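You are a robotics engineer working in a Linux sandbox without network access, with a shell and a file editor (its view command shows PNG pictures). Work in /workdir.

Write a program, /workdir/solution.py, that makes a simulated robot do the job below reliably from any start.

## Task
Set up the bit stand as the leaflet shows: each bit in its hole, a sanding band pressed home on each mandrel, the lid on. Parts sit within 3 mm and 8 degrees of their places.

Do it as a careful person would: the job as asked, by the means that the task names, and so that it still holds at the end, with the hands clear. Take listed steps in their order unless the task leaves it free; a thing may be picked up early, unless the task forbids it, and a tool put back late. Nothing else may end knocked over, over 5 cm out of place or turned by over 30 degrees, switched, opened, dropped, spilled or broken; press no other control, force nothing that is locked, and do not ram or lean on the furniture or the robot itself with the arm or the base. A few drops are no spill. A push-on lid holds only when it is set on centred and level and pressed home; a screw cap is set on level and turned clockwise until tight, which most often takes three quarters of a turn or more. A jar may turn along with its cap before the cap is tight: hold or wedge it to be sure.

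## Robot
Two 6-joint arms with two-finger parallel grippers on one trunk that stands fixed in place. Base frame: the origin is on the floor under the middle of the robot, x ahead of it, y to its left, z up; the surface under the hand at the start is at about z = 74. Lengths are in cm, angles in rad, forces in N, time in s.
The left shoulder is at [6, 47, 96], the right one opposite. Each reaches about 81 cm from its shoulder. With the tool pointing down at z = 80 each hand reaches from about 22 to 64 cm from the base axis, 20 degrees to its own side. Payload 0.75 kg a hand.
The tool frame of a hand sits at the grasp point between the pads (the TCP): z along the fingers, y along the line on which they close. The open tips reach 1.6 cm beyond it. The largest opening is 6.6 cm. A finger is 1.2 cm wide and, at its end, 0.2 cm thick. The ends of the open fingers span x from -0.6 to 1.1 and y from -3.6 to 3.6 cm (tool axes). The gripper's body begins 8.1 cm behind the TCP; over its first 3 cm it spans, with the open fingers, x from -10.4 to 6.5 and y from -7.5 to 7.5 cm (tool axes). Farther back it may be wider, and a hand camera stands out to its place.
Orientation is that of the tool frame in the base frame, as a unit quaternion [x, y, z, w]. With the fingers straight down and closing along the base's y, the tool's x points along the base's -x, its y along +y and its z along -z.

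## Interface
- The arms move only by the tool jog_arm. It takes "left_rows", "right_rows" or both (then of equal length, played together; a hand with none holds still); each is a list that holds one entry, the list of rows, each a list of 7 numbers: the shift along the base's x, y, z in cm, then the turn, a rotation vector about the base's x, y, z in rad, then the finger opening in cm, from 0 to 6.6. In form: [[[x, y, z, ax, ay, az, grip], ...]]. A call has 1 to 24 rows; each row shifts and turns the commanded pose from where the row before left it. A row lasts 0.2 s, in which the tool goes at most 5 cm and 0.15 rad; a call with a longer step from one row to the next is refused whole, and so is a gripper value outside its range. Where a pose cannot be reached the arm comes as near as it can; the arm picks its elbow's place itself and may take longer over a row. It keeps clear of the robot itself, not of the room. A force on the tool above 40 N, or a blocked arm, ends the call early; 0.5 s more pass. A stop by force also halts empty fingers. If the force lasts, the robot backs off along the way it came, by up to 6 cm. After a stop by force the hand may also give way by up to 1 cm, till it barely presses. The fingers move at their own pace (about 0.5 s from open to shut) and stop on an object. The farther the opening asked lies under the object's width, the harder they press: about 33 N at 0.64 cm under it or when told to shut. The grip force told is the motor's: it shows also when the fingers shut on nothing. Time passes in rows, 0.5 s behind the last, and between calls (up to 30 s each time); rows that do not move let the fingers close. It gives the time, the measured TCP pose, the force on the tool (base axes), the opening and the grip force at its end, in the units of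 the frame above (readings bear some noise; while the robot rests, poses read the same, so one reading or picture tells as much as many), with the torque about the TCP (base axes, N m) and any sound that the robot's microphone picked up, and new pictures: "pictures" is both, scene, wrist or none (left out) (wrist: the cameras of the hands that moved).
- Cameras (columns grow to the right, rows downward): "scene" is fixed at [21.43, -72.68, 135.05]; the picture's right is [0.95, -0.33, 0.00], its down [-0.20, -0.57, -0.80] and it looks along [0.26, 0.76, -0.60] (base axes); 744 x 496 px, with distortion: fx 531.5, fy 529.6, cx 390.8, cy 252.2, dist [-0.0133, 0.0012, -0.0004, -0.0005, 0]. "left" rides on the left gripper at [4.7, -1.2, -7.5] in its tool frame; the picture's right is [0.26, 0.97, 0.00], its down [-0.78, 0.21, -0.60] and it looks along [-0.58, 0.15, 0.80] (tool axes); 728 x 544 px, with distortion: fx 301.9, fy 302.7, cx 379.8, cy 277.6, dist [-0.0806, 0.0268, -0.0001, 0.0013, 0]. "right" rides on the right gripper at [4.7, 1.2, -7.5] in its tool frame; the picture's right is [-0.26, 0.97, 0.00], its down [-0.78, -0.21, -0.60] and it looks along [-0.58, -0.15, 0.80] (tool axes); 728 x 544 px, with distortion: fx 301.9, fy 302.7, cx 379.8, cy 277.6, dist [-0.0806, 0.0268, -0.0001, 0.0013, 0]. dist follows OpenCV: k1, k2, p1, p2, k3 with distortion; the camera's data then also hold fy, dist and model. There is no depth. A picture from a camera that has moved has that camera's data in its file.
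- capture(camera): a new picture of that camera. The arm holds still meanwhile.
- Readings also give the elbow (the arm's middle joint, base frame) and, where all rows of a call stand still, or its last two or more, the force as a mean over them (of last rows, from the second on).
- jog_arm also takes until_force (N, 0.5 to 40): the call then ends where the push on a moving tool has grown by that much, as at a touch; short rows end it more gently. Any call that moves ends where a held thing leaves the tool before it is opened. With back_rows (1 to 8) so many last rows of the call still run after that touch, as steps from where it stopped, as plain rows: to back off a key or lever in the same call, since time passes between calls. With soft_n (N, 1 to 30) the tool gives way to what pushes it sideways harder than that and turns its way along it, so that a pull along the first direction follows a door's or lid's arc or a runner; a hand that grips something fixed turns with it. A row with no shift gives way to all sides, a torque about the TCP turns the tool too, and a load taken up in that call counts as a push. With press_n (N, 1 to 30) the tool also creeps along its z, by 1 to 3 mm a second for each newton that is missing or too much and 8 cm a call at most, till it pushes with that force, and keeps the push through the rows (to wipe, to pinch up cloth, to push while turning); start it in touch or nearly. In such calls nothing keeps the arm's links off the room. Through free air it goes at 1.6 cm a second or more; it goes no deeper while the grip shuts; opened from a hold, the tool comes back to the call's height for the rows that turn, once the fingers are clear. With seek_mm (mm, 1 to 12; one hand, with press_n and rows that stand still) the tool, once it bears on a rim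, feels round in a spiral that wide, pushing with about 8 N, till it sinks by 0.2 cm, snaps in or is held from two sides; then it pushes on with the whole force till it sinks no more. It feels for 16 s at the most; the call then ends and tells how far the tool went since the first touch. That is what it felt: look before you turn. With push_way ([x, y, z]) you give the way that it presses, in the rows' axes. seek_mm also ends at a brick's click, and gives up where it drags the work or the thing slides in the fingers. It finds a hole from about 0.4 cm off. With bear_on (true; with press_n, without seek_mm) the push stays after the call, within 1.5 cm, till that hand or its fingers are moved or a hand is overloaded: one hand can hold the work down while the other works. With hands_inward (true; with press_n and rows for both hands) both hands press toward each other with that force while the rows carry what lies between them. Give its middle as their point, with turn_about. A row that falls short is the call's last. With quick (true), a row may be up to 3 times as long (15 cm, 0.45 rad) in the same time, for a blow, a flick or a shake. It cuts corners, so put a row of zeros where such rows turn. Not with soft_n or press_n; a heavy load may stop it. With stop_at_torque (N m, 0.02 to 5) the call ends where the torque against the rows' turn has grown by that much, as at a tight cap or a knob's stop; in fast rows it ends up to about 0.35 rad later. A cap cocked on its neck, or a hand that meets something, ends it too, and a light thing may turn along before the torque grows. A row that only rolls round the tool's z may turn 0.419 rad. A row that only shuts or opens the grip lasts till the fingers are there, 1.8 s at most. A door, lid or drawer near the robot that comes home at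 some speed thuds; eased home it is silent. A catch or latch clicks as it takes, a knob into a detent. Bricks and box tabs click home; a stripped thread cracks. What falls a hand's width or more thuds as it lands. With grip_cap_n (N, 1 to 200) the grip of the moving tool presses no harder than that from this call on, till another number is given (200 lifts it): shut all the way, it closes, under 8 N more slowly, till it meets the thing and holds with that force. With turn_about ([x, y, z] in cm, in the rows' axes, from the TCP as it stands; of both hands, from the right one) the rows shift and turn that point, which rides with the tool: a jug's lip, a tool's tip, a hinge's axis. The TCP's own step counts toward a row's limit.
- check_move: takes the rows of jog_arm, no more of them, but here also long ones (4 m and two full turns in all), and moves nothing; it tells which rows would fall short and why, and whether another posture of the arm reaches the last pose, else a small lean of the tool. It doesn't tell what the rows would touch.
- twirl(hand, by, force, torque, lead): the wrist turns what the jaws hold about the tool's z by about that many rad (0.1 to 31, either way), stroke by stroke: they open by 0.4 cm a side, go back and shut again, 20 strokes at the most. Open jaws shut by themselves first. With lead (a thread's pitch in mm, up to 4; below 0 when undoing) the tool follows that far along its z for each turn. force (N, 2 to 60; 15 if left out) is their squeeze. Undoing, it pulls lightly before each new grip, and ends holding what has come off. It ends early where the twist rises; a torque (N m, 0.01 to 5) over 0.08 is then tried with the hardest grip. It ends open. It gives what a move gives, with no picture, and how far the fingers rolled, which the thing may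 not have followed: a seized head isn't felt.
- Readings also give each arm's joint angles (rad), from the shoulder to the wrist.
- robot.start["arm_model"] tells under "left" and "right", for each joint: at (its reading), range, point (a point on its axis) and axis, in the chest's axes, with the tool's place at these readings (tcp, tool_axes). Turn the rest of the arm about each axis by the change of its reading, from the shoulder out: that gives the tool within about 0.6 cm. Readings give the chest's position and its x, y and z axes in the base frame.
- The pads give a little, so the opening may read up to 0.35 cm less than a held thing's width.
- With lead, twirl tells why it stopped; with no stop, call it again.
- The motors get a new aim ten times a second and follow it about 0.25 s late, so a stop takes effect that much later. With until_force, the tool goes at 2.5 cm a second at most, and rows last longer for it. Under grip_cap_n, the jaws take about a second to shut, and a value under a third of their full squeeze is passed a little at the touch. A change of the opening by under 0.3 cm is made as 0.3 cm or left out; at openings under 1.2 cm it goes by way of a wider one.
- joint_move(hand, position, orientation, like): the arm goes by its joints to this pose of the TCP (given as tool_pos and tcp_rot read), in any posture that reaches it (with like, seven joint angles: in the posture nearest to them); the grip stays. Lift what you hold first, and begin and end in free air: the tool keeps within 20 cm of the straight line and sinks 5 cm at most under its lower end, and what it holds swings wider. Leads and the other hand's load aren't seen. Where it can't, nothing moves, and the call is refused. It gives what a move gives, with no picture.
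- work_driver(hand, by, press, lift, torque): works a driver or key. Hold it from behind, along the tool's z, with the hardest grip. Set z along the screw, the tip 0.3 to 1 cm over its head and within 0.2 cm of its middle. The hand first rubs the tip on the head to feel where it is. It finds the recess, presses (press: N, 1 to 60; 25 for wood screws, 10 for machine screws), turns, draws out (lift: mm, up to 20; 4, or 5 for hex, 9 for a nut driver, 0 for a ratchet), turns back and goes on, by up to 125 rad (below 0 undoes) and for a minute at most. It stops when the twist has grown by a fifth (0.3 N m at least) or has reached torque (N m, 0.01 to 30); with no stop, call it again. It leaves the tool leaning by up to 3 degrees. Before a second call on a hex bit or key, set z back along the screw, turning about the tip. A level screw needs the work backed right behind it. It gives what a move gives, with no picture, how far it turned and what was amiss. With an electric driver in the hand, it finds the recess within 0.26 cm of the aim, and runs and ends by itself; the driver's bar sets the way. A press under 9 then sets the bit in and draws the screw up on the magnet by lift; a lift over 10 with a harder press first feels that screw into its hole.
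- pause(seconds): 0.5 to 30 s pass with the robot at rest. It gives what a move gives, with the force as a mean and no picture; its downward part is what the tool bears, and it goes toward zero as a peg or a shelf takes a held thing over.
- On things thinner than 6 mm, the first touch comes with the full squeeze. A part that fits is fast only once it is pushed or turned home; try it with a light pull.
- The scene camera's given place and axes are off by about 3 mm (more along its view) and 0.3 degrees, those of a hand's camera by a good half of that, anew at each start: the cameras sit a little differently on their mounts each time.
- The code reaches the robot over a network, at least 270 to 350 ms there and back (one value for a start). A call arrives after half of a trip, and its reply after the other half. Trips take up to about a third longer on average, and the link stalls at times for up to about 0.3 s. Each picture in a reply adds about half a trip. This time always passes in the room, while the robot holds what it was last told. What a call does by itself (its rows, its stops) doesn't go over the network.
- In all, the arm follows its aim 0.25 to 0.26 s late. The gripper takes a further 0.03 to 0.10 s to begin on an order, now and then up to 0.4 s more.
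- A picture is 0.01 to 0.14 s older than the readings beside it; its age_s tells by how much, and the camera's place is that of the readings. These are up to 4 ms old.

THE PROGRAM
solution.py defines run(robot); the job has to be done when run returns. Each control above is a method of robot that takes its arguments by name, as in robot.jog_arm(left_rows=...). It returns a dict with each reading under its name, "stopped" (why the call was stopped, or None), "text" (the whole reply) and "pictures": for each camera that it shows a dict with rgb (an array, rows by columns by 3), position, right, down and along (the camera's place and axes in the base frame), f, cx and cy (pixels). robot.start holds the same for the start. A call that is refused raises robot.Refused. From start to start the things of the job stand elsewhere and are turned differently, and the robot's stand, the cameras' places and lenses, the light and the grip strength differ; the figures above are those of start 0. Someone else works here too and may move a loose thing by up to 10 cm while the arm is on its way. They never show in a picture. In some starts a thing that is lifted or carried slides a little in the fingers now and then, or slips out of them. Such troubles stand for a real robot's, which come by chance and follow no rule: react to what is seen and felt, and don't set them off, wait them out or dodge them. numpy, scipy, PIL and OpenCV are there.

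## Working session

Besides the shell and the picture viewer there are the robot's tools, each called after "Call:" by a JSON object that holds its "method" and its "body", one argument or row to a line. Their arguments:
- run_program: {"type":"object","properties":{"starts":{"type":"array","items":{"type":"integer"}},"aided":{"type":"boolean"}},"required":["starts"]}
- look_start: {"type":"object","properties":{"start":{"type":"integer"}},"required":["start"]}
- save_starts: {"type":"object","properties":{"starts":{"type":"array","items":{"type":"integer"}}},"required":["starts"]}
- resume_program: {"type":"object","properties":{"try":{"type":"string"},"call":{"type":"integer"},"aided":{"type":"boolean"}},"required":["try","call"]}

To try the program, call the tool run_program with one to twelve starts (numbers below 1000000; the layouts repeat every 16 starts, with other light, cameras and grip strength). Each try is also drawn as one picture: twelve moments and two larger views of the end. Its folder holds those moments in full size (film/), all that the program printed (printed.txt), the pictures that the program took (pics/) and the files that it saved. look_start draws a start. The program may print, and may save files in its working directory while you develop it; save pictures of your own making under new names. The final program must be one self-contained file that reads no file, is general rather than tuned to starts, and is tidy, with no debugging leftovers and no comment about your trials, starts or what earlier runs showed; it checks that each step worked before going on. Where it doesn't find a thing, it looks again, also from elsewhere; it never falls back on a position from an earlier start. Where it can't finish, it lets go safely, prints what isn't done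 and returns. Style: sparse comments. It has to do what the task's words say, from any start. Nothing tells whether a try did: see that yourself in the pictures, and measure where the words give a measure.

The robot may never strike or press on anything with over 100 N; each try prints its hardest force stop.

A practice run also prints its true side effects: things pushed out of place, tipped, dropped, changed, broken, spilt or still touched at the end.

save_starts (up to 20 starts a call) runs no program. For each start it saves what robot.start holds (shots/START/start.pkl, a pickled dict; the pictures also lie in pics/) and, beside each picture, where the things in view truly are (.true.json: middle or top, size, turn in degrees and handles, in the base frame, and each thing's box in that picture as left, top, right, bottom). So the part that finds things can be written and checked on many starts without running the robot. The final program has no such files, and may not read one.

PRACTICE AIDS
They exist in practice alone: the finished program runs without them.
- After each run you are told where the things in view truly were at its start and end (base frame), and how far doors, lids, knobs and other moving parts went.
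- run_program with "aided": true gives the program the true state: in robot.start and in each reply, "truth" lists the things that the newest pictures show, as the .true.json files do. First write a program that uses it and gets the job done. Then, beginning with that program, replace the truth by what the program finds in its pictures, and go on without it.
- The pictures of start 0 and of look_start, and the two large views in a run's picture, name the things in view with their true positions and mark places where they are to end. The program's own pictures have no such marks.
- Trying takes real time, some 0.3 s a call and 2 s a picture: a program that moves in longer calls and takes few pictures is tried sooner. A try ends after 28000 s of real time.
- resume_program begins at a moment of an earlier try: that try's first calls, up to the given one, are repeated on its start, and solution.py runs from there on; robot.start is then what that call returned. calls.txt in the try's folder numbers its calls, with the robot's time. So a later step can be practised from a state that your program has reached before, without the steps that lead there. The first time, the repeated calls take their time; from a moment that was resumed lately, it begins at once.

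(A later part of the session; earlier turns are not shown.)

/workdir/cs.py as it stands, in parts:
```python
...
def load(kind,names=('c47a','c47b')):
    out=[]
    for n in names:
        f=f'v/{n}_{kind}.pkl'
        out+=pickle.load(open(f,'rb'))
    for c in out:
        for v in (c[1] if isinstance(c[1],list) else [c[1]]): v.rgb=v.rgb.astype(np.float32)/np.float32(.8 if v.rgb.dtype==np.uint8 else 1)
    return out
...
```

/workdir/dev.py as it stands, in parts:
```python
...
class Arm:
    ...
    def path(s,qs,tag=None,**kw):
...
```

Call:
{"method": "run_program", "body": {
  "starts": [84,85,86,87,88,89,90,91,92,93,94,95],
  "aided": false
}}

```text
start 84: the program ran to its end; ended at 3383 s after 2318 calls; force stops 0; side effects: none; picture: runs/059_start84/film.png
truly, at the start (base frame, cm): bit stand base middle [51.6, 6.6, 75.3], turned -157.0 degrees; ceramic flame bit middle [53.8, 29.4, 77.1], turned -104.0 degrees; carbide barrel bit middle [51.6, 37.3, 77.0], turned -104.0 degrees; silicone polisher bit middle [49.0, 26.9, 77.2], turned -104.0 degrees; nylon brush bit middle [54.6, 32.9, 77.1], turned -104.0 degrees; band mandrel middle [50.7, 33.8, 77.0], turned -104.0 degrees; band mandrel middle [49.9, 30.3, 77.0], turned -104.0 degrees; band mandrel middle [55.5, 36.4, 77.0], turned -104.0 degrees; band mandrel middle [52.9, 25.9, 77.0], turned -104.0 degrees; bit stand lid middle [52.2, -27.1, 77.7], turned -91.0 degrees; brown sanding band middle [51.0, -6.4, 74.4], turned 117.0 degrees; yellow sanding band middle [47.1, -12.9, 74.4], turned -86.0 degrees; pink sanding band middle [32.2, -5.5, 74.4], turned -166.0 degrees; blue sanding band middle [36.6, -5.9, 74.4], turned -120.0 degrees; band board middle [49.2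, -27.0, 74.6], turned -91.0 degrees; bit board middle [52.3, 31.6, 75.2], turned -104.0 degrees
truly, at the end (base frame, cm): bit stand base middle [51.5, 6.5, 75.3], turned -157.0 degrees; ceramic flame bit middle [55.6, 10.0, 77.1], turned -122.0 degrees; carbide barrel bit middle [52.4, 8.7, 77.0], turned -93.0 degrees; silicone polisher bit middle [49.3, 7.4, 77.1], turned -120.0 degrees; nylon brush bit middle [46.1, 6.1, 77.1], turned -134.0 degrees; band mandrel middle [53.7, 5.6, 77.0], turned -92.0 degrees; band mandrel middle [56.8, 6.9, 77.0], turned -92.0 degrees; band mandrel middle [47.4, 2.9, 77.0], turned -137.0 degrees; band mandrel middle [50.6, 4.3, 77.0], turned -119.0 degrees; bit stand lid middle [51.5, 6.6, 78.8], turned 23.0 degrees; brown sanding band middle [56.8, 6.8, 78.3], turned -19.0 degrees; yellow sanding band middle [53.6, 5.5, 78.3], turned 135.0 degrees; pink sanding band middle [50.5, 4.4, 78.3], turned -28.0 degrees; blue sanding band middle [47.4, 2.9, 78.3], turned 150.0 degrees; band board middle [49.2, -27.0, 74.6], turned -91.0 degrees; bit board middle [52.4, 31.6, 75.2], turned -105.0 degrees
The bit stand is set up.

start 85: the program ran to its end; ended at 3427 s after 2476 calls; force stops 0; side effects: none; picture: runs/059_start85/film.png
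truly, at the start (base frame, cm): bit stand base middle [48.2, 2.4, 75.3], turned -34.0 degrees; ceramic flame bit middle [52.9, 24.8, 77.1], turned -81.0 degrees; carbide barrel bit middle [47.7, 31.3, 77.0], turned -81.0 degrees; silicone polisher bit middle [49.5, 20.7, 77.2], turned -81.0 degrees; nylon brush bit middle [52.2, 28.4, 77.1], turned -81.0 degrees; band mandrel middle [48.3, 27.7, 77.0], turned -81.0 degrees; band mandrel middle [48.9, 24.2, 77.0], turned -81.0 degrees; band mandrel middle [51.7, 31.9, 77.0], turned -81.0 degrees; band mandrel middle [53.5, 21.3, 77.0], turned -81.0 degrees; bit stand lid middle [52.7, -32.0, 77.7], turned -97.0 degrees; brown sanding band middle [35.3, -10.2, 74.4], turned 22.0 degrees; yellow sanding band middle [52.7, -19.7, 75.2], turned 103.0 degrees; pink sanding band middle [42.8, -21.1, 75.2], turned -142.0 degrees; blue sanding band middle [48.8, -11.1, 74.4], turned 46.0 degrees; band board middle [48.8, -27.6, 74.6], turned -85.0 degrees; bit board middle [50.6, 26.3, 75.2], turned -81.0 degrees
truly, at the end (base frame, cm): bit stand base middle [48.2, 2.4, 75.3], turned -34.0 degrees; ceramic flame bit middle [43.0, 3.9, 77.1], turned -103.0 degrees; carbide barrel bit middle [45.8, 1.9, 77.0], turned -110.0 degrees; silicone polisher bit middle [48.6, 0.1, 77.2], turned -67.0 degrees; nylon brush bit middle [51.5, -1.9, 77.1], turned -64.0 degrees; band mandrel middle [47.7, 4.8, 77.0], turned -101.0 degrees; band mandrel middle [44.9, 6.6, 77.0], turned -93.0 degrees; band mandrel middle [53.3, 0.8, 77.0], turned -71.0 degrees; band mandrel middle [50.5, 2.7, 77.0], turned -90.0 degrees; bit stand lid middle [48.2, 2.5, 78.8], turned -34.0 degrees; brown sanding band middle [44.9, 6.5, 78.3], turned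 105.0 degrees; yellow sanding band middle [47.7, 4.8, 78.3], turned 113.0 degrees; pink sanding band middle [50.5, 2.7, 78.3], turned 165.0 degrees; blue sanding band middle [53.3, 0.8, 78.3], turned 19.0 degrees; band board middle [48.8, -27.6, 74.6], turned -85.0 degrees; bit board middle [50.8, 26.2, 75.2], turned -81.0 degrees
The bit stand is set up.

start 86: the program ran to its end; ended at 3067 s after 2147 calls; force stops 0; side effects: none; picture: runs/059_start86/film.png
truly, at the start (base frame, cm): bit stand base middle [48.1, 2.4, 75.3], turned 8.0 degrees; ceramic flame bit middle [51.7, 25.7, 77.1], turned -81.0 degrees; carbide barrel bit middle [46.6, 32.2, 77.0], turned -81.0 degrees; silicone polisher bit middle [48.2, 21.5, 77.2], turned -81.0 degrees; nylon brush bit middle [51.0, 29.3, 77.1], turned -81.0 degrees; band mandrel middle [47.1, 28.6, 77.0], turned -81.0 degrees; band mandrel middle [47.7, 25.0, 77.0], turned -81.0 degrees; band mandrel middle [50.5, 32.8, 77.0], turned -81.0 degrees; band mandrel middle [52.2, 22.1, 77.0], turned -81.0 degrees; bit stand lid middle [53.3, -26.4, 77.7], turned -88.0 degrees; brown sanding band middle [43.1, -39.6, 74.4], turned 111.0 degrees; yellow sanding band middle [46.9, -17.7, 75.2], turned -7.0 degrees; pink sanding band middle [43.2, -16.0, 74.6], turned -2.0 degrees; blue sanding band middle [51.4, -11.8, 74.4], turned 26.0 degrees; bit board middle [49.4, 27.1, 75.2], turned -81.0 degrees; band board middle [50.3, -26.5, 74.6], turned -88.0 degrees
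truly, at the end (base frame, cm): bit stand base middle [48.1, 2.4, 75.3], turned 8.0 degrees; ceramic flame bit middle [43.2, 0.1, 77.1], turned -101.0 degrees; carbide barrel bit middle [46.7, 0.5, 77.0], turned -106.0 degrees; silicone polisher bit middle [50.0, 0.9, 77.2], turned -65.0 degrees; nylon brush bit middle [53.3, 1.4, 77.1], turned -64.0 degrees; band mandrel middle [46.2, 3.9, 77.0], turned -119.0 degrees; band mandrel middle [42.8, 3.4, 77.0], turned -93.0 degrees; band mandrel middle [52.8, 4.8, 77.0], turned -142.0 degrees; band mandrel middle [49.5, 4.3, 77.0], turned -94.0 degrees; bit stand lid middle [48.1, 2.5, 78.8], turned 8.0 degrees; brown sanding band middle [42.7, 3.3, 78.3], turned -167.0 degrees; yellow sanding band middle [46.2, 4.0, 78.3], turned -91.0 degrees; pink sanding band middle [49.5, 4.2, 78.3], turned -32.0 degrees; blue sanding band middle [52.8, 4.9, 78.3], turned 139.0 degrees; bit board middle [49.8, 26.9, 75.2], turned -79.0 degrees; band board middle [50.3, -26.5, 74.6], turned -88.0 degrees
The bit stand is set up.

start 87: the program ran to its end; ended at 2471 s after 1692 calls; force stops 0; side effects: none; picture: runs/059_start87/film.png
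truly, at the start (base frame, cm): bit stand base middle [46.6, 13.7, 75.3], turned 139.0 degrees; ceramic flame bit middle [51.3, 33.9, 77.1], turned -97.0 degrees; carbide barrel bit middle [48.2, 41.5, 77.0], turned -97.0 degrees; silicone polisher bit middle [46.9, 30.8, 77.2], turned -97.0 degrees; nylon brush bit middle [51.7, 37.5, 77.1], turned -97.0 degrees; band mandrel middle [47.7, 37.9, 77.0], turned -97.0 degrees; band mandrel middle [47.3, 34.4, 77.0], turned -97.0 degrees; band mandrel middle [52.1, 41.1, 77.0], turned -97.0 degrees; band mandrel middle [50.9, 30.3, 77.0], turned -97.0 degrees; bit stand lid middle [53.4, -22.2, 77.7], turned -62.0 degrees; brown sanding band middle [58.0, 7.1, 74.4], turned -76.0 degrees; yellow sanding band middle [50.2, -1.1, 74.4], turned -91.0 degrees; pink sanding band middle [50.4, 1.8, 74.4], turned 8.0 degrees; blue sanding band middle [54.5, 0.7, 74.4], turned -159.0 degrees; bit board middle [49.5, 35.9, 75.2], turned -97.0 degrees; band board middle [48.7, -17.1, 74.6], turned -92.0 degrees
truly, at the end (base frame, cm): bit stand base middle [46.6, 13.7, 75.3], turned 139.0 degrees; ceramic flame bit middle [51.6, 11.7, 77.1], turned -116.0 degrees; carbide barrel bit middle [49.0, 13.9, 77.0], turned -126.0 degrees; silicone polisher bit middle [46.5, 16.1, 77.2], turned -115.0 degrees; nylon brush bit middle [43.9, 18.3, 77.1], turned -114.0 degrees; band mandrel middle [46.8, 11.2, 77.0], turned -119.0 degrees; band mandrel middle [49.4, 9.1, 77.0], turned -124.0 degrees; band mandrel middle [41.6, 15.7, 77.0], turned -117.0 degrees; band mandrel middle [44.2, 13.4, 77.0], turned -123.0 degrees; bit stand lid middle [46.5, 13.7, 78.8], turned -41.0 degrees; brown sanding band middle [49.4, 9.1, 78.3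], turned 70.0 degrees; yellow sanding band middle [46.7, 11.2, 78.3], turned 148.0 degrees; pink sanding band middle [44.2, 13.4, 78.3], turned 166.0 degrees; blue sanding band middle [41.6, 15.7, 78.3], turned 13.0 degrees; bit board middle [50.0, 35.7, 75.2], turned -96.0 degrees; band board middle [48.7, -17.1, 74.6], turned -92.0 degrees
The bit stand is set up.

start 88: the program ran to its end; ended at 3320 s after 2262 calls; force stops 0; side effects: none; picture: runs/059_start88/film.png
truly, at the start (base frame, cm): bit stand base middle [51.9, 15.9, 75.3], turned 145.0 degrees; ceramic flame bit middle [55.1, 34.8, 77.1], turned -96.0 degrees; carbide barrel bit middle [51.8, 42.4, 77.0], turned -96.0 degrees; silicone polisher bit middle [50.7, 31.7, 77.2], turned -96.0 degrees; nylon brush bit middle [55.4, 38.4, 77.1], turned -96.0 degrees; band mandrel middle [51.4, 38.8, 77.0], turned -96.0 degrees; band mandrel middle [51.1, 35.2, 77.0], turned -96.0 degrees; band mandrel middle [55.8, 41.9, 77.0], turned -96.0 degrees; band mandrel middle [54.7, 31.2, 77.0], turned -96.0 degrees; bit stand lid middle [54.1, -13.8, 77.7], turned 71.0 degrees; brown sanding band middle [55.3, 4.1, 74.4], turned 74.0 degrees; yellow sanding band middle [43.3, -1.4, 74.4], turned 123.0 degrees; pink sanding band middle [46.0, -19.2, 75.2], turned -109.0 degrees; blue sanding band middle [49.8, 0.1, 74.4], turned -86.0 degrees; band board middle [51.0, -16.8, 74.6], turned -90.0 degrees; bit board middle [53.2, 36.8, 75.2], turned -96.0 degrees
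truly, at the end (base frame, cm): bit stand base middle [51.9, 15.9, 75.3], turned 145.0 degrees; ceramic flame bit middle [57.1, 14.3, 77.1], turned -111.0 degrees; carbide barrel bit middle [54.3, 16.3, 77.0], turned -130.0 degrees; silicone polisher bit middle [51.6, 18.2, 77.2], turned -112.0 degrees; nylon brush bit middle [48.7, 20.2, 77.1], turned -107.0 degrees; band mandrel middle [52.3, 13.5, 77.0], turned -111.0 degrees; band mandrel middle [55.1, 11.6, 77.0], turned -84.0 degrees; band mandrel middle [49.5, 15.5, 77.0], turned -122.0 degrees; bit stand lid middle [51.9, 15.8, 78.8], turned 145.0 degrees; brown sanding band middle [55.1, 11.7, 78.3], turned 60.0 degrees; yellow sanding band middle [52.3, 13.5, 78.3], turned 49.0 degrees; pink sanding band middle [49.4, 15.5, 78.3], turned 83.0 degrees; bit board middle [53.4, 37.0, 75.2], turned -96.0 degrees; band board middle [51.0, -16.8, 74.6], turned -90.0 degrees
Trying again: the mandrel came up with the pink band.
Trying again: the blue band is not where it was.
The bit stand is set up.

start 89: the program ran to its end; ended at 4895 s after 3363 calls; force stops 0; side effects: none; picture: runs/059_start89/film.png
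truly, at the start (base frame, cm): bit stand base middle [51.7, 1.0, 75.3], turned -164.0 degrees; ceramic flame bit middle [52.8, 24.9, 77.1], turned -92.0 degrees; carbide barrel bit middle [49.0, 32.2, 77.0], turned -92.0 degrees; silicone polisher bit middle [48.6, 21.4, 77.2], turned -92.0 degrees; nylon brush bit middle [52.9, 28.5, 77.1], turned -92.0 degrees; band mandrel middle [48.9, 28.6, 77.0], turned -92.0 degrees; band mandrel middle [48.8, 25.0, 77.0], turned -92.0 degrees; band mandrel middle [53.0, 32.1, 77.0], turned -92.0 degrees; band mandrel middle [52.7, 21.3, 77.0], turned -92.0 degrees; bit stand lid middle [53.6, -27.5, 77.7], turned -89.0 degrees; brown sanding band middle [60.0, -14.3, 74.4], turned 28.0 degrees; yellow sanding band middle [40.6, 16.8, 74.4], turned 99.0 degrees; pink sanding band middle [63.3, -33.2, 74.4], turned 139.0 degrees; blue sanding band middle [55.2, -8.6, 74.4], turned 145.0 degrees; bit board middle [50.8, 26.7, 75.2], turned -92.0 degrees; band board middle [50.6, -27.5, 74.6], turned -89.0 degrees
truly, at the end (base frame, cm): bit stand base middle [51.5, 0.8, 75.3], turned -164.0 degrees; ceramic flame bit middle [56.0, 3.8, 77.1], turned -91.0 degrees; carbide barrel bit middle [52.7, 2.9, 77.0], turned 1.0 degrees; silicone polisher bit middle [49.5, 1.9, 77.2], turned -96.0 degrees; nylon brush bit middle [46.2, 1.0, 77.1], turned -127.0 degrees; band mandrel middle [53.6, -0.4, 77.0], turned -81.0 degrees; band mandrel middle [56.8, 0.6, 77.0], turned -92.0 degrees; band mandrel middle [47.1, -2.3, 77.0], turned -160.0 degrees; band mandrel middle [50.3, -1.4, 77.0], turned -83.0 degrees; bit stand lid middle [51.5, 0.8, 78.8], turned 16.0 degrees; brown sanding band middle [56.8, 0.6, 78.3], turned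 -31.0 degrees; yellow sanding band middle [53.6, -0.5, 78.3], turned 128.0 degrees; pink sanding band middle [50.3, -1.4, 78.3], turned -74.0 degrees; blue sanding band middle [47.0, -2.3, 78.3], turned 83.0 degrees; band board middle [50.6, -27.5, 74.6], turned -89.0 degrees; bit board middle [51.6, 25.7, 75.2], turned -95.0 degrees
Trying again: the fingers got no good hold of the mandrel.
Trying again: the brown band is not where it was.
Trying again: no hand can get at the brown band.
Trying again: no hand can get at the brown band.
Trying again: no hand can get at the brown band.
Trying again: no hand can get at the brown band.
Trying again: no hand can get at the brown band.
Trying again: the brown band is not where it was.
Trying again: the carbide has slipped out of the fingers.
The bit stand is set up.

start 90: the program ran to its end; ended at 2921 s after 1977 calls; force stops 0; side effects: none; picture: runs/059_start90/film.png
truly, at the start (base frame, cm): bit stand base middle [51.6, 4.3, 75.3], turned 58.0 degrees; ceramic flame bit middle [52.3, 25.6, 77.1], turned -89.0 degrees; silicone polisher bit middle [48.3, 22.0, 77.2], turned -89.0 degrees; nylon brush bit middle [52.2, 29.3, 77.1], turned -89.0 degrees; band mandrel middle [48.2, 29.1, 77.0], turned -89.0 degrees; band mandrel middle [48.3, 25.5, 77.0], turned -89.0 degrees; band mandrel middle [52.1, 32.8, 77.0], turned -89.0 degrees; band mandrel middle [52.4, 22.0, 77.0], turned -89.0 degrees; bit stand lid middle [47.1, -33.0, 77.6], turned 179.0 degrees; brown sanding band middle [42.1, -11.3, 74.4], turned 123.0 degrees; yellow sanding band middle [37.8, -18.7, 74.4], turned -124.0 degrees; pink sanding band middle [57.2, -7.3, 74.4], turned -80.0 degrees; blue sanding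 band middle [41.0, -2.6, 74.4], turned -77.0 degrees; bit board middle [50.3, 27.4, 75.2], turned -89.0 degrees; band board middle [52.2, -26.8, 74.6], turned -94.0 degrees; bit stand leaflet middle [74.2, 4.6, 87.3], turned -93.0 degrees
truly, at the end (base frame, cm): bit stand base middle [51.6, 4.3, 75.3], turned 58.0 degrees; ceramic flame bit middle [50.3, -0.9, 77.1], turned -83.0 degrees; carbide barrel bit middle [41.8, 33.5, 77.0], turned -146.0 degrees; silicone polisher bit middle [32.0, 28.5, 77.2], turned -39.0 degrees; nylon brush bit middle [40.3, 28.4, 77.1], turned -54.0 degrees; bit stand lid middle [47.1, -33.0, 77.6], turned 179.0 degrees; brown sanding band middle [47.5, 0.8, 78.3], turned -74.0 degrees; yellow sanding band middle [49.2, 3.7, 78.3], turned 129.0 degrees; pink sanding band middle [51.0, 6.7, 78.3], turned 142.0 degrees; blue sanding band middle [52.8, 9.5, 78.3], turned 87.0 degrees; bit board middle [37.7, 29.2, 75.2], turned -152.0 degrees; band board middle [52.2, -26.8, 74.6], turned -94.0 degrees
Trying again: the brown band is not where it was.
Trying again: the carbide has slipped out of the fingers.
Trying again: the carbide has slipped out of the fingers.
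Trying again: the carbide has slipped out of the fingers.
Trying again: the fingers got no good hold of the carbide.
Trying again: the carbide has slipped out of the fingers.
Trying again: the fingers got no good hold of the carbide.
Trying again: the carbide has slipped out of the fingers.
Trying again: the carbide has slipped out of the fingers.
Stopping: the carbide has slipped out of the fingers.
Not done: carbide, polisher, brush, lid.

start 91: the program ran to its end; ended at 3616 s after 2476 calls; force stops 0; side effects: none; picture: runs/059_start91/film.png
truly, at the start (base frame, cm): bit stand base middle [46.8, 11.3, 75.3], turned -92.0 degrees; ceramic flame bit middle [53.0, 29.8, 77.1], turned -81.0 degrees; carbide barrel bit middle [47.9, 36.3, 77.0], turned -81.0 degrees; silicone polisher bit middle [49.6, 25.6, 77.2], turned -81.0 degrees; nylon brush bit middle [52.4, 33.4, 77.1], turned -81.0 degrees; band mandrel middle [48.5, 32.7, 77.0], turned -81.0 degrees; band mandrel middle [49.1, 29.2, 77.0], turned -81.0 degrees; band mandrel middle [51.9, 36.9, 77.0], turned -81.0 degrees; band mandrel middle [53.6, 26.2, 77.0], turned -81.0 degrees; bit stand lid middle [53.2, -27.9, 77.7], turned 77.0 degrees; brown sanding band middle [50.3, -6.4, 74.4], turned -155.0 degrees; yellow sanding band middle [55.5, 13.3, 74.4], turned 96.0 degrees; pink sanding band middle [46.9, -6.3, 74.4], turned -55.0 degrees; blue sanding band middle [45.5, -12.9, 74.4], turned -23.0 degrees; bit board middle [50.8, 31.2, 75.2], turned -81.0 degrees; bit stand leaflet middle [74.1, 9.7, 87.3], turned -97.0 degrees
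truly, at the end (base frame, cm): bit stand base middle [46.8, 11.3, 75.3], turned -92.0 degrees; ceramic flame bit middle [45.3, 16.4, 77.1], turned -59.0 degrees; carbide barrel bit middle [45.2, 13.1, 77.0], turned -111.0 degrees; silicone polisher bit middle [45.0, 9.7, 77.2], turned -66.0 degrees; nylon brush bit middle [45.0, 6.2, 77.1], turned -87.0 degrees; band mandrel middle [48.5, 13.0, 77.0], turned -99.0 degrees; band mandrel middle [48.7, 16.4, 77.0], turned -92.0 degrees; band mandrel middle [48.3, 6.1, 77.0], turned -110.0 degrees; band mandrel middle [48.4, 9.6, 77.0], turned -96.0 degrees; bit stand lid middle [46.8, 11.4, 78.8], turned 88.0 degrees; brown sanding band middle [48.8, 16.4, 78.3], turned -79.0 degrees; yellow sanding band middle [48.5, 13.0, 78.3], turned 69.0 degrees; pink sanding band middle [48.3, 9.6, 78.3], turned 131.0 degrees; blue sanding band middle [48.3, 6.0, 78.3], turned 37.0 degrees; band board middle [48.7, -26.3, 74.6], turned -89.0 degrees; bit board middle [53.3, 30.3, 75.2], turned -60.0 degrees
Trying again: the brown band is not where it was.
Trying again: the brown band is not where it was.
Trying again: the flame has slipped out of the fingers.
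Trying again: the fingers got no good hold of the flame.
The bit stand is set up.

start 92: the program ran to its end; ended at 3692 s after 2641 calls; force stops 2, the hardest at 40 N; side effects: none; picture: runs/059_start92/film.png
truly, at the start (base frame, cm): bit stand base middle [51.1, 0.0, 75.3], turned -96.0 degrees; ceramic flame bit middle [51.6, 30.1, 77.1], turned -87.0 degrees; carbide barrel bit middle [47.3, 37.1, 77.0], turned -87.0 degrees; silicone polisher bit middle [47.8, 26.3, 77.2], turned -87.0 degrees; nylon brush bit middle [51.4, 33.7, 77.1], turned -87.0 degrees; band mandrel middle [47.5, 33.5, 77.0], turned -87.0 degrees; band mandrel middle [47.6, 29.9, 77.0], turned -87.0 degrees; band mandrel middle [51.3, 37.3, 77.0], turned -87.0 degrees; band mandrel middle [51.8, 26.5, 77.0], turned -87.0 degrees; bit stand lid middle [55.5, -25.7, 77.7], turned 165.0 degrees; brown sanding band middle [59.7, -4.6, 74.4], turned -137.0 degrees; yellow sanding band middle [54.1, 14.9, 74.4], turned -15.0 degrees; pink sanding band middle [34.8, -31.0, 74.4], turned 125.0 degrees; blue sanding band middle [30.9, -37.9, 74.4], turned -155.0 degrees; band board middle [51.0, -21.8, 74.6], turned -90.0 degrees; bit board middle [49.6, 31.8, 75.2], turned -87.0 degrees
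truly, at the end (base frame, cm): bit stand base middle [51.1, 0.0, 75.3], turned -96.0 degrees; ceramic flame bit middle [50.0, 5.2, 77.1], turned -116.0 degrees; carbide barrel bit middle [49.6, 1.9, 77.0], turned -79.0 degrees; silicone polisher bit middle [49.3, -1.5, 77.1], turned -64.0 degrees; nylon brush bit middle [48.9, -4.9, 77.1], turned -83.0 degrees; band mandrel middle [53.0, 1.6, 77.0], turned -84.0 degrees; band mandrel middle [53.3, 4.9, 77.0], turned -58.0 degrees; band mandrel middle [52.3, -5.3, 77.0], turned -67.0 degrees; band mandrel middle [52.6, -1.8, 77.0], turned -76.0 degrees; bit stand lid middle [51.1, 0.1, 78.8], turned -96.0 degrees; brown sanding band middle [53.2, 4.9, 78.3], turned 12.0 degrees; yellow sanding band middle [52.9, 1.6, 78.3], turned 86.0 degrees; pink sanding band middle [52.5, -1.9, 78.3], turned -96.0 degrees; blue sanding band middle [52.2, -5.3, 78.3], turned 126.0 degrees; bit board middle [49.3, 31.9, 75.2], turned -88.0 degrees; band board middle [51.0, -21.8, 74.6], turned -90.0 degrees
Trying again: the fingers got no good hold of the pink band.
Trying again: the fingers got no good hold of the pink band.
Trying again: the fingers do not get round the lid.
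The bit stand is set up.

start 93: the program ran to its end; ended at 2997 s after 2121 calls; force stops 0; side effects: none; picture: runs/059_start93/film.png
truly, at the start (base frame, cm): bit stand base middle [48.9, 5.2, 75.3], turned 37.0 degrees; ceramic flame bit middle [54.2, 25.0, 77.1], turned -86.0 degrees; carbide barrel bit middle [49.6, 31.9, 77.0], turned -86.0 degrees; silicone polisher bit middle [50.4, 21.1, 77.2], turned -86.0 degrees; nylon brush bit middle [53.8, 28.6, 77.1], turned -86.0 degrees; band mandrel middle [49.9, 28.3, 77.0], turned -86.0 degrees; band mandrel middle [50.2, 24.7, 77.0], turned -86.0 degrees; band mandrel middle [53.6, 32.2, 77.0], turned -86.0 degrees; band mandrel middle [54.5, 21.4, 77.0], turned -86.0 degrees; bit stand lid middle [55.2, -33.1, 77.7], turned 103.0 degrees; brown sanding band middle [50.2, -7.3, 74.4], turned 3.0 degrees; yellow sanding band middle [33.1, -17.6, 74.4], turned 8.0 degrees; pink sanding band middle [60.4, -8.5, 74.4], turned 17.0 degrees; blue sanding band middle [36.5, -36.0, 74.4], turned -180.0 degrees; band board middle [52.7, -27.9, 74.6], turned -94.0 degrees; bit board middle [52.0, 26.6, 75.2], turned -86.0 degrees
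truly, at the end (base frame, cm): bit stand base middle [48.9, 5.3, 75.3], turned 37.0 degrees; ceramic flame bit middle [45.8, 0.8, 77.1], turned -112.0 degrees; carbide barrel bit middle [48.6, 2.8, 77.0], turned -88.0 degrees; silicone polisher bit middle [51.2, 4.9, 77.2], turned -95.0 degrees; nylon brush bit middle [54.0, 7.0, 77.1], turned -115.0 degrees; band mandrel middle [46.4, 5.6, 77.0], turned -117.0 degrees; band mandrel middle [43.7, 3.5, 77.0], turned -110.0 degrees; band mandrel middle [51.9, 9.7, 77.0], turned -118.0 degrees; band mandrel middle [49.2, 7.6, 77.0], turned -107.0 degrees; bit stand lid middle [48.9, 5.3, 78.8], turned -143.0 degrees; brown sanding band middle [43.7, 3.5, 78.3], turned 111.0 degrees; yellow sanding band middle [46.4, 5.6, 78.3], turned 114.0 degrees; pink sanding band middle [49.1, 7.6, 78.3], turned 123.0 degrees; blue sanding band middle [51.8, 9.8, 78.3], turned -98.0 degrees; bit board middle [52.6, 26.4, 75.2], turned -87.0 degrees; band board middle [52.7, -27.9, 74.6], turned -94.0 degrees
Trying again: the brown band is not where it was.
Trying again: the fingers got no good hold of the blue band.
Trying again: the fingers do not get round the carbide.
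The bit stand is set up.

start 94: the program ran to its end; ended at 3393 s after 2290 calls; force stops 0; side effects: none; picture: runs/059_start94/film.png
truly, at the start (base frame, cm): bit stand base middle [48.9, 0.5, 75.3], turned 7.0 degrees; ceramic flame bit middle [51.1, 24.7, 77.1], turned -90.0 degrees; carbide barrel bit middle [47.1, 31.9, 77.0], turned -90.0 degrees; silicone polisher bit middle [47.0, 21.1, 77.2], turned -90.0 degrees; nylon brush bit middle [51.0, 28.3, 77.1], turned -90.0 degrees; band mandrel middle [47.1, 28.3, 77.0], turned -90.0 degrees; band mandrel middle [47.1, 24.7, 77.0], turned -90.0 degrees; band mandrel middle [51.1, 31.9, 77.0], turned -90.0 degrees; band mandrel middle [51.1, 21.1, 77.0], turned -90.0 degrees; bit stand lid middle [53.7, -26.8, 77.7], turned -89.0 degrees; brown sanding band middle [48.0, -10.4, 74.4], turned -33.0 degrees; yellow sanding band middle [49.9, -38.6, 74.4], turned -15.0 degrees; pink sanding band middle [39.7, -14.9, 74.4], turned 84.0 degrees; blue sanding band middle [42.1, -11.9, 74.4], turned -117.0 degrees; band board middle [50.7, -26.8, 74.6], turned -89.0 degrees; bit board middle [49.1, 26.5, 75.2], turned -90.0 degrees
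truly, at the end (base frame, cm): bit stand base middle [48.9, 0.5, 75.3], turned 7.0 degrees; ceramic flame bit middle [44.0, -1.8, 77.1], turned -125.0 degrees; carbide barrel bit middle [47.4, -1.4, 77.0], turned -75.0 degrees; silicone polisher bit middle [50.8, -1.0, 77.2], turned -74.0 degrees; nylon brush bit middle [54.1, -0.5, 77.1], turned -81.0 degrees; band mandrel middle [47.0, 1.9, 77.0], turned -121.0 degrees; band mandrel middle [43.7, 1.5, 77.0], turned -103.0 degrees; band mandrel middle [53.7, 2.8, 77.0], turned -85.0 degrees; band mandrel middle [50.3, 2.5, 77.0], turned -79.0 degrees; bit stand lid middle [48.9, 0.5, 78.8], turned 8.0 degrees; brown sanding band middle [43.7, 1.5, 78.3], turned 114.0 degrees; yellow sanding band middle [47.0, 1.9, 78.3], turned 15.0 degrees; pink sanding band middle [50.3, 2.5, 78.3], turned -103.0 degrees; blue sanding band middle [53.6, 2.7, 78.3], turned 150.0 degrees; bit board middle [49.1, 26.5, 75.2], turned -91.0 degrees; band board middle [50.7, -26.8, 74.6], turned -89.0 degrees
Trying again: the pink band is not where it was.
The bit stand is set up.

start 95: the program ran to its end; ended at 3700 s after 2652 calls; force stops 2, the hardest at 40 N; side effects: none; picture: runs/059_start95/film.png
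truly, at the start (base frame, cm): bit stand base middle [51.1, 8.8, 75.3], turned -124.0 degrees; ceramic flame bit middle [53.0, 29.9, 77.1], turned -92.0 degrees; carbide barrel bit middle [49.3, 37.3, 77.0], turned -92.0 degrees; silicone polisher bit middle [48.8, 26.5, 77.2], turned -92.0 degrees; nylon brush bit middle [53.1, 33.6, 77.1], turned -92.0 degrees; band mandrel middle [49.1, 33.7, 77.0], turned -92.0 degrees; band mandrel middle [49.0, 30.1, 77.0], turned -92.0 degrees; band mandrel middle [53.3, 37.1, 77.0], turned -92.0 degrees; band mandrel middle [52.9, 26.3, 77.0], turned -92.0 degrees; bit stand lid middle [48.0, -20.4, 77.7], turned 15.0 degrees; brown sanding band middle [47.9, -3.3, 74.4], turned -78.0 degrees; yellow sanding band middle [32.5, -31.6, 74.4], turned -58.0 degrees; pink sanding band middle [46.0, -7.0, 74.4], turned 72.0 degrees; blue sanding band middle [51.7, -40.1, 74.4], turned -135.0 degrees; band board middle [49.1, -22.3, 74.6], turned -90.0 degrees; bit board middle [51.1, 31.8, 75.2], turned -92.0 degrees
truly, at the end (base frame, cm): bit stand base middle [51.0, 8.8, 75.3], turned -124.0 degrees; ceramic flame bit middle [52.5, 13.9, 77.1], turned -114.0 degrees; carbide barrel bit middle [50.5, 11.2, 77.0], turned -122.0 degrees; silicone polisher bit middle [48.7, 8.4, 77.1], turned -119.0 degrees; nylon brush bit middle [46.8, 5.5, 77.1], turned -129.0 degrees; band mandrel middle [53.4, 9.3, 77.0], turned -102.0 degrees; band mandrel middle [55.3, 12.1, 77.0], turned -110.0 degrees; band mandrel middle [49.6, 3.6, 77.0], turned -127.0 degrees; band mandrel middle [51.5, 6.5, 77.0], turned -112.0 degrees; bit stand lid middle [51.1, 8.9, 78.8], turned 56.0 degrees; brown sanding band middle [55.2, 12.1, 78.3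], turned 72.0 degrees; yellow sanding band middle [53.3, 9.3, 78.3], turned 104.0 degrees; pink sanding band middle [51.4, 6.5, 78.3], turned 53.0 degrees; blue sanding band middle [49.7, 3.5, 78.3], turned 155.0 degrees; bit board middle [51.5, 31.7, 75.2], turned -93.0 degrees; band board middle [49.1, -22.3, 74.6], turned -90.0 degrees
Trying again: the fingers got no good hold of the yellow band.
Trying again: the fingers got no good hold of the yellow band.
The bit stand is set up.
```

View /workdir/runs/059_start90/film.png

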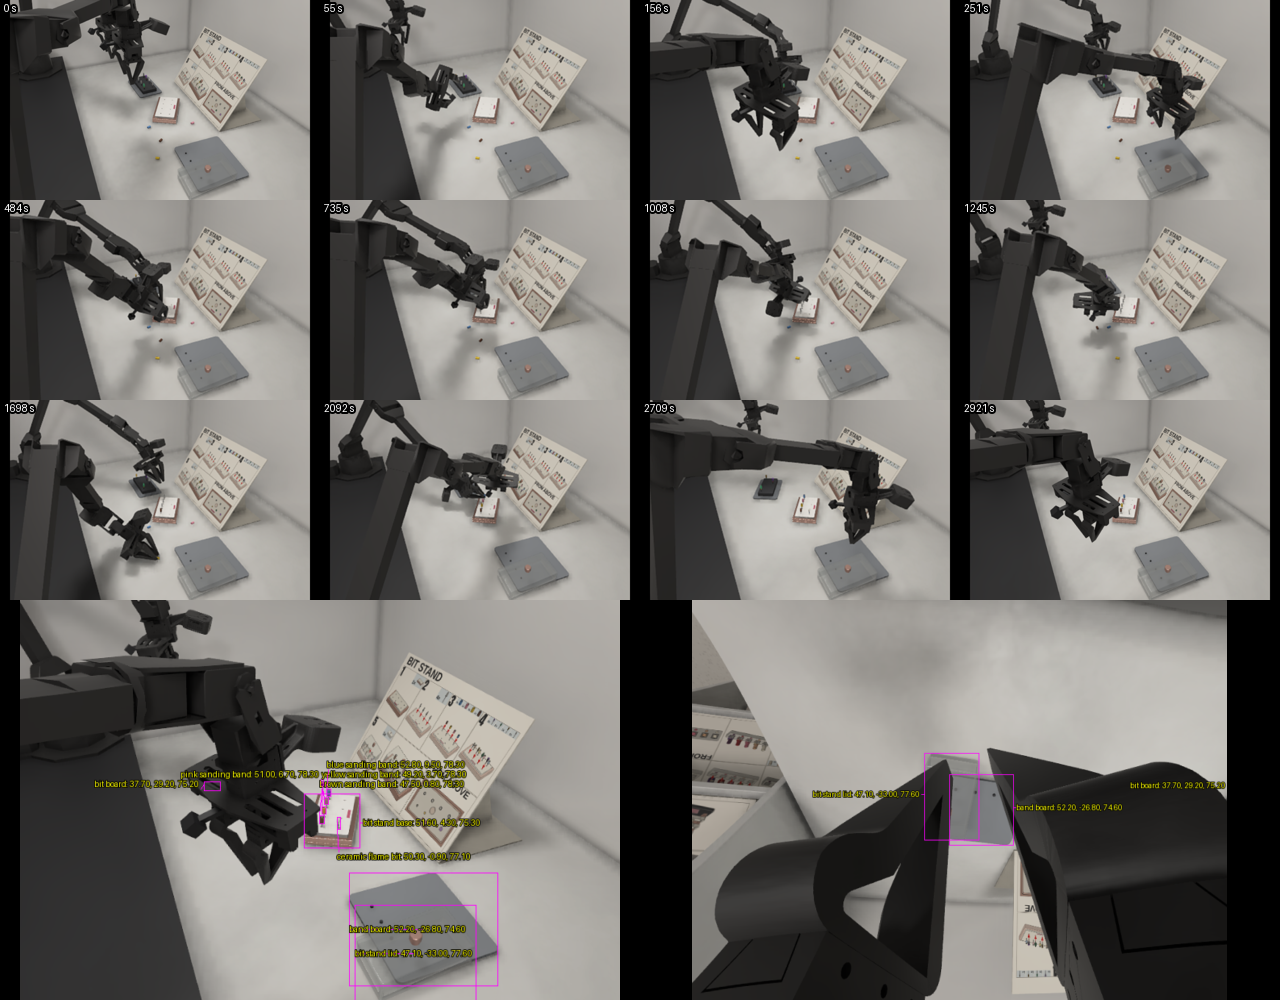

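```bash
cd /workdir; ls runs/059_start90 runs/059_start90/film; ls runs/059_start90/pics | wc -l; ls runs/059_start90/pics | tail -130 | grep png | tr '\n' ' '; tail -5 runs/059_start90/calls.txt; cat runs/059_start90/pics/$(ls runs/059_start90/pics | grep json | tail -1); cat replay.py | head -60; cat u22.py
```

```text
runs/059_start90:
calls.txt
film
film.png
pics
printed.txt
solution.py

runs/059_start90/film:
00_0s.png
01_55s.png
02_156s.png
03_251s.png
04_484s.png
05_735s.png
06_1008s.png
07_1245s.png
08_1698s.png
09_2092s.png
10_2709s.png
11_2921s.png
520
370_left.png 370_right.png 372_left.png 383_left.png 393_left.png 401_left.png 405_left.png 408_left.png 408_right.png 419_left.png 419_right.png 463_left.png 463_right.png 488_left.png 488_right.png 515_left.png 515_right.png 532_left.png 532_right.png 534_left.png 547_left.png 554_left.png 563_left.png 566_left.png 569_left.png 569_right.png 580_left.png 580_right.png 592_left.png 592_right.png 607_left.png 607_right.png 609_right.png 613_right.png 632_right.png 639_right.png 658_right.png 675_left.png 675_right.png 679_left.png 679_right.png 736_left.png 736_right.png 768_left.png 768_right.png 774_right.png 780_right.png 821_left.png 835_left.png 848_right.png 880_right.png 884_right.png 895_left.png 897_left.png 899_right.png 901_right.png 904_left.png 907_left.png 920_left.png 927_left.png 944_left.png 976_left.png 980_right.png 992_right.png 998_right.png 1973 2908.4 s jog_arm
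1974 2909.4 s jog_arm
1975 2915.1 s jog_arm
1976 2916.3 s jog_arm
1977 2920.4 s jog_arm
{"position": [36.37, -6.3, 78.71], "right": [-0.972, 0.1656, 0.1669], "down": [0.1998, 0.2076, 0.9576], "along": [0.1238, 0.9641, -0.2348], "f": 301.9, "cx": 379.8, "cy": 277.6, "fy": 302.7, "dist": [-0.0806, 0.0268, -0.0001, 0.0013, 0], "model": "radial", "age_s": 0.053}import sys,os,pickle,importlib,traceback,glob
sys.path.append('/workdir')
from dev import Log
class End(Exception): pass
class Replay:
    Refused=type('Refused',(Exception,),{})
    def __init__(s,run):
        s.L=pickle.load(open(sorted(glob.glob(f'/workdir/runs/*{run}*'))[-1]+'/log.pkl','rb')); s.start=s.L[0][2]; s.k=0
    def __getattr__(s,n):
        def f(**kw):
            s.k+=1
            if s.k>=len(s.L): raise End('log ends')
            if set(kw)!=set(s.L[s.k][1]): raise End(f'diverged at {s.k}: {set(kw)} vs {set(s.L[s.k][1])}')
            return s.L[s.k][2]
        return f
def replay(run,fn):
    r=Log(Replay(run)); os.makedirs('/workdir/runs/zz_replay',exist_ok=True); os.chdir('/workdir/runs/zz_replay')
    for f in glob.glob('*'): os.remove(f)
    try: fn(r)
    except End as e: print(e)
    finally: os.chdir('/workdir')
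if __name__=='__main__': replay(sys.argv[1],importlib.import_module(sys.argv[2]).run)
import sys, glob, json, re, os
import numpy as np, cv2
tag=sys.argv[1]
tiles=[]
for d in sorted(glob.glob(f'runs/{tag}_start*'), key=lambda s:int(s.split('start')[1])):
    ps=sorted(glob.glob(d+'/pics/*.png'), key=lambda p:int(os.path.basename(p).split('_')[0]))
    p=ps[-1]
    im=cv2.imread(p)
    im=im[0:330,110:620]
    cv2.putText(im,d.split('_')[-1]+' '+os.path.basename(p),(5,20),0,0.6,(0,0,255),2)
    tiles.append(im)
while len(tiles)%3: tiles.append(np.zeros_like(tiles[0]))
cv2.imwrite('v/a.png',np.vstack([np.hstack(tiles[k:k+3]) for k in range(0,len(tiles),3)]))
```

```bash
cd /workdir && cat > u34.py <<'E'
import sys,glob,os,json,numpy as np,cv2
run,side,a,b=sys.argv[1],sys.argv[2],int(sys.argv[3]),int(sys.argv[4])
ps=[p for p in sorted(glob.glob(f'runs/{run}/pics/*_{side}.png'),key=lambda p:int(os.path.basename(p).split('_')[0])) if a<=int(os.path.basename(p).split('_')[0])<=b]
tiles=[]
for p in ps:
    j=json.load(open(p[:-4]+'.json')); n=os.path.basename(p).split('_')[0]
    print(n,j['position'],j['along'])
    if len(sys.argv)>5 and j['position'][2]>float(sys.argv[5]): continue
    im=cv2.imread(p)[60:400,170:560]; im=(255*(im/255.)**0.6).astype(np.uint8)
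    cv2.putText(im,n,(5,20),0,0.6,(0,0,255),2); tiles.append(im)
tiles=tiles[:16]
while len(tiles)%4: tiles.append(np.zeros_like(tiles[0]))
cv2.imwrite('v/a.png',np.vstack([np.hstack(tiles[k:k+4]) for k in range(0,len(tiles),4)]))
E
python u34.py 059_start90 left 1500 1780 | tr '\n' ';' | cut -c1-5000
```

```text
1505 [44.86, 12.44, 80.4] [0.9625, -0.1945, 0.1894];1533 [45.16, 12.1, 82.32] [0.9654, -0.191, 0.1778];1537 [47.19, 32.36, 88.58] [0.5982, -0.6948, -0.3994];1549 [47.3, 32.24, 85.35] [0.5988, -0.6949, -0.3983];1558 [47.31, 32.36, 83.78] [0.5974, -0.696, -0.3983];1568 [47.25, 32.35, 84.29] [0.5994, -0.6899, -0.4059];1572 [47.37, 32.33, 85.8] [0.6007, -0.6888, -0.4058];1575 [44.04, 4.56, 87.98] [0.7116, -0.5628, -0.4206];1585 [43.94, 4.76, 86.41] [0.7102, -0.5619, -0.4243];1600 [44.06, 4.77, 84.63] [0.7116, -0.5628, -0.4206];1617 [44.13, 4.71, 86.25] [0.7071, -0.5591, -0.433];1619 [42.77, 39.01, 88.59] [0.6752, -0.6172, -0.404];1632 [42.83, 38.94, 85.08] [0.6758, -0.6168, -0.4034];1639 [42.77, 38.87, 83.89] [0.6734, -0.6181, -0.4056];1657 [42.5, 38.97, 83.47] [0.6794, -0.6238, -0.3863];1674 [42.58, 39.02, 83.39] [0.6869, -0.6269, -0.3677];1683 [42.89, 39.24, 84.06] [0.6945, -0.6243, -0.3575];1687 [42.41, 39.18, 85.39] [0.6932, -0.6225, -0.3633];1689 [42.55, 39.0, 85.79] [0.6936, -0.6314, -0.3468];1696 [40.8, 14.5, 103.67] [0.6604, -0.4479, -0.6027];1698 [38.98, 29.19, 99.6] [0.3093, -0.6464, -0.6975];1701 [38.92, 29.22, 99.44] [0.307, -0.6452, -0.6996];1704 [40.47, 29.99, 88.14] [0.8072, 0.4025, -0.432];1714 [41.2, 30.07, 85.36] [0.8071, 0.4007, -0.4337];1723 [40.89, 30.28, 83.87] [0.8067, 0.4023, -0.433];1743 [40.86, 30.33, 83.8] [0.8116, 0.4021, -0.4238];1760 [40.75, 30.41, 83.78] [0.8238, 0.4006, -0.4009];1771 [40.62, 30.45, 84.37] [0.8123, 0.4062, -0.4185];1777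 [43.13, 15.62, 98.01] [0.6901, 0.0763, -0.7197];1779 [39.98, 30.76, 100.54] [0.6772, -0.177, -0.7142];
```

```bash
cd /workdir && python u34.py 059_start90 left 1619 1771 90 >/dev/null
```

```text
(no output)
```

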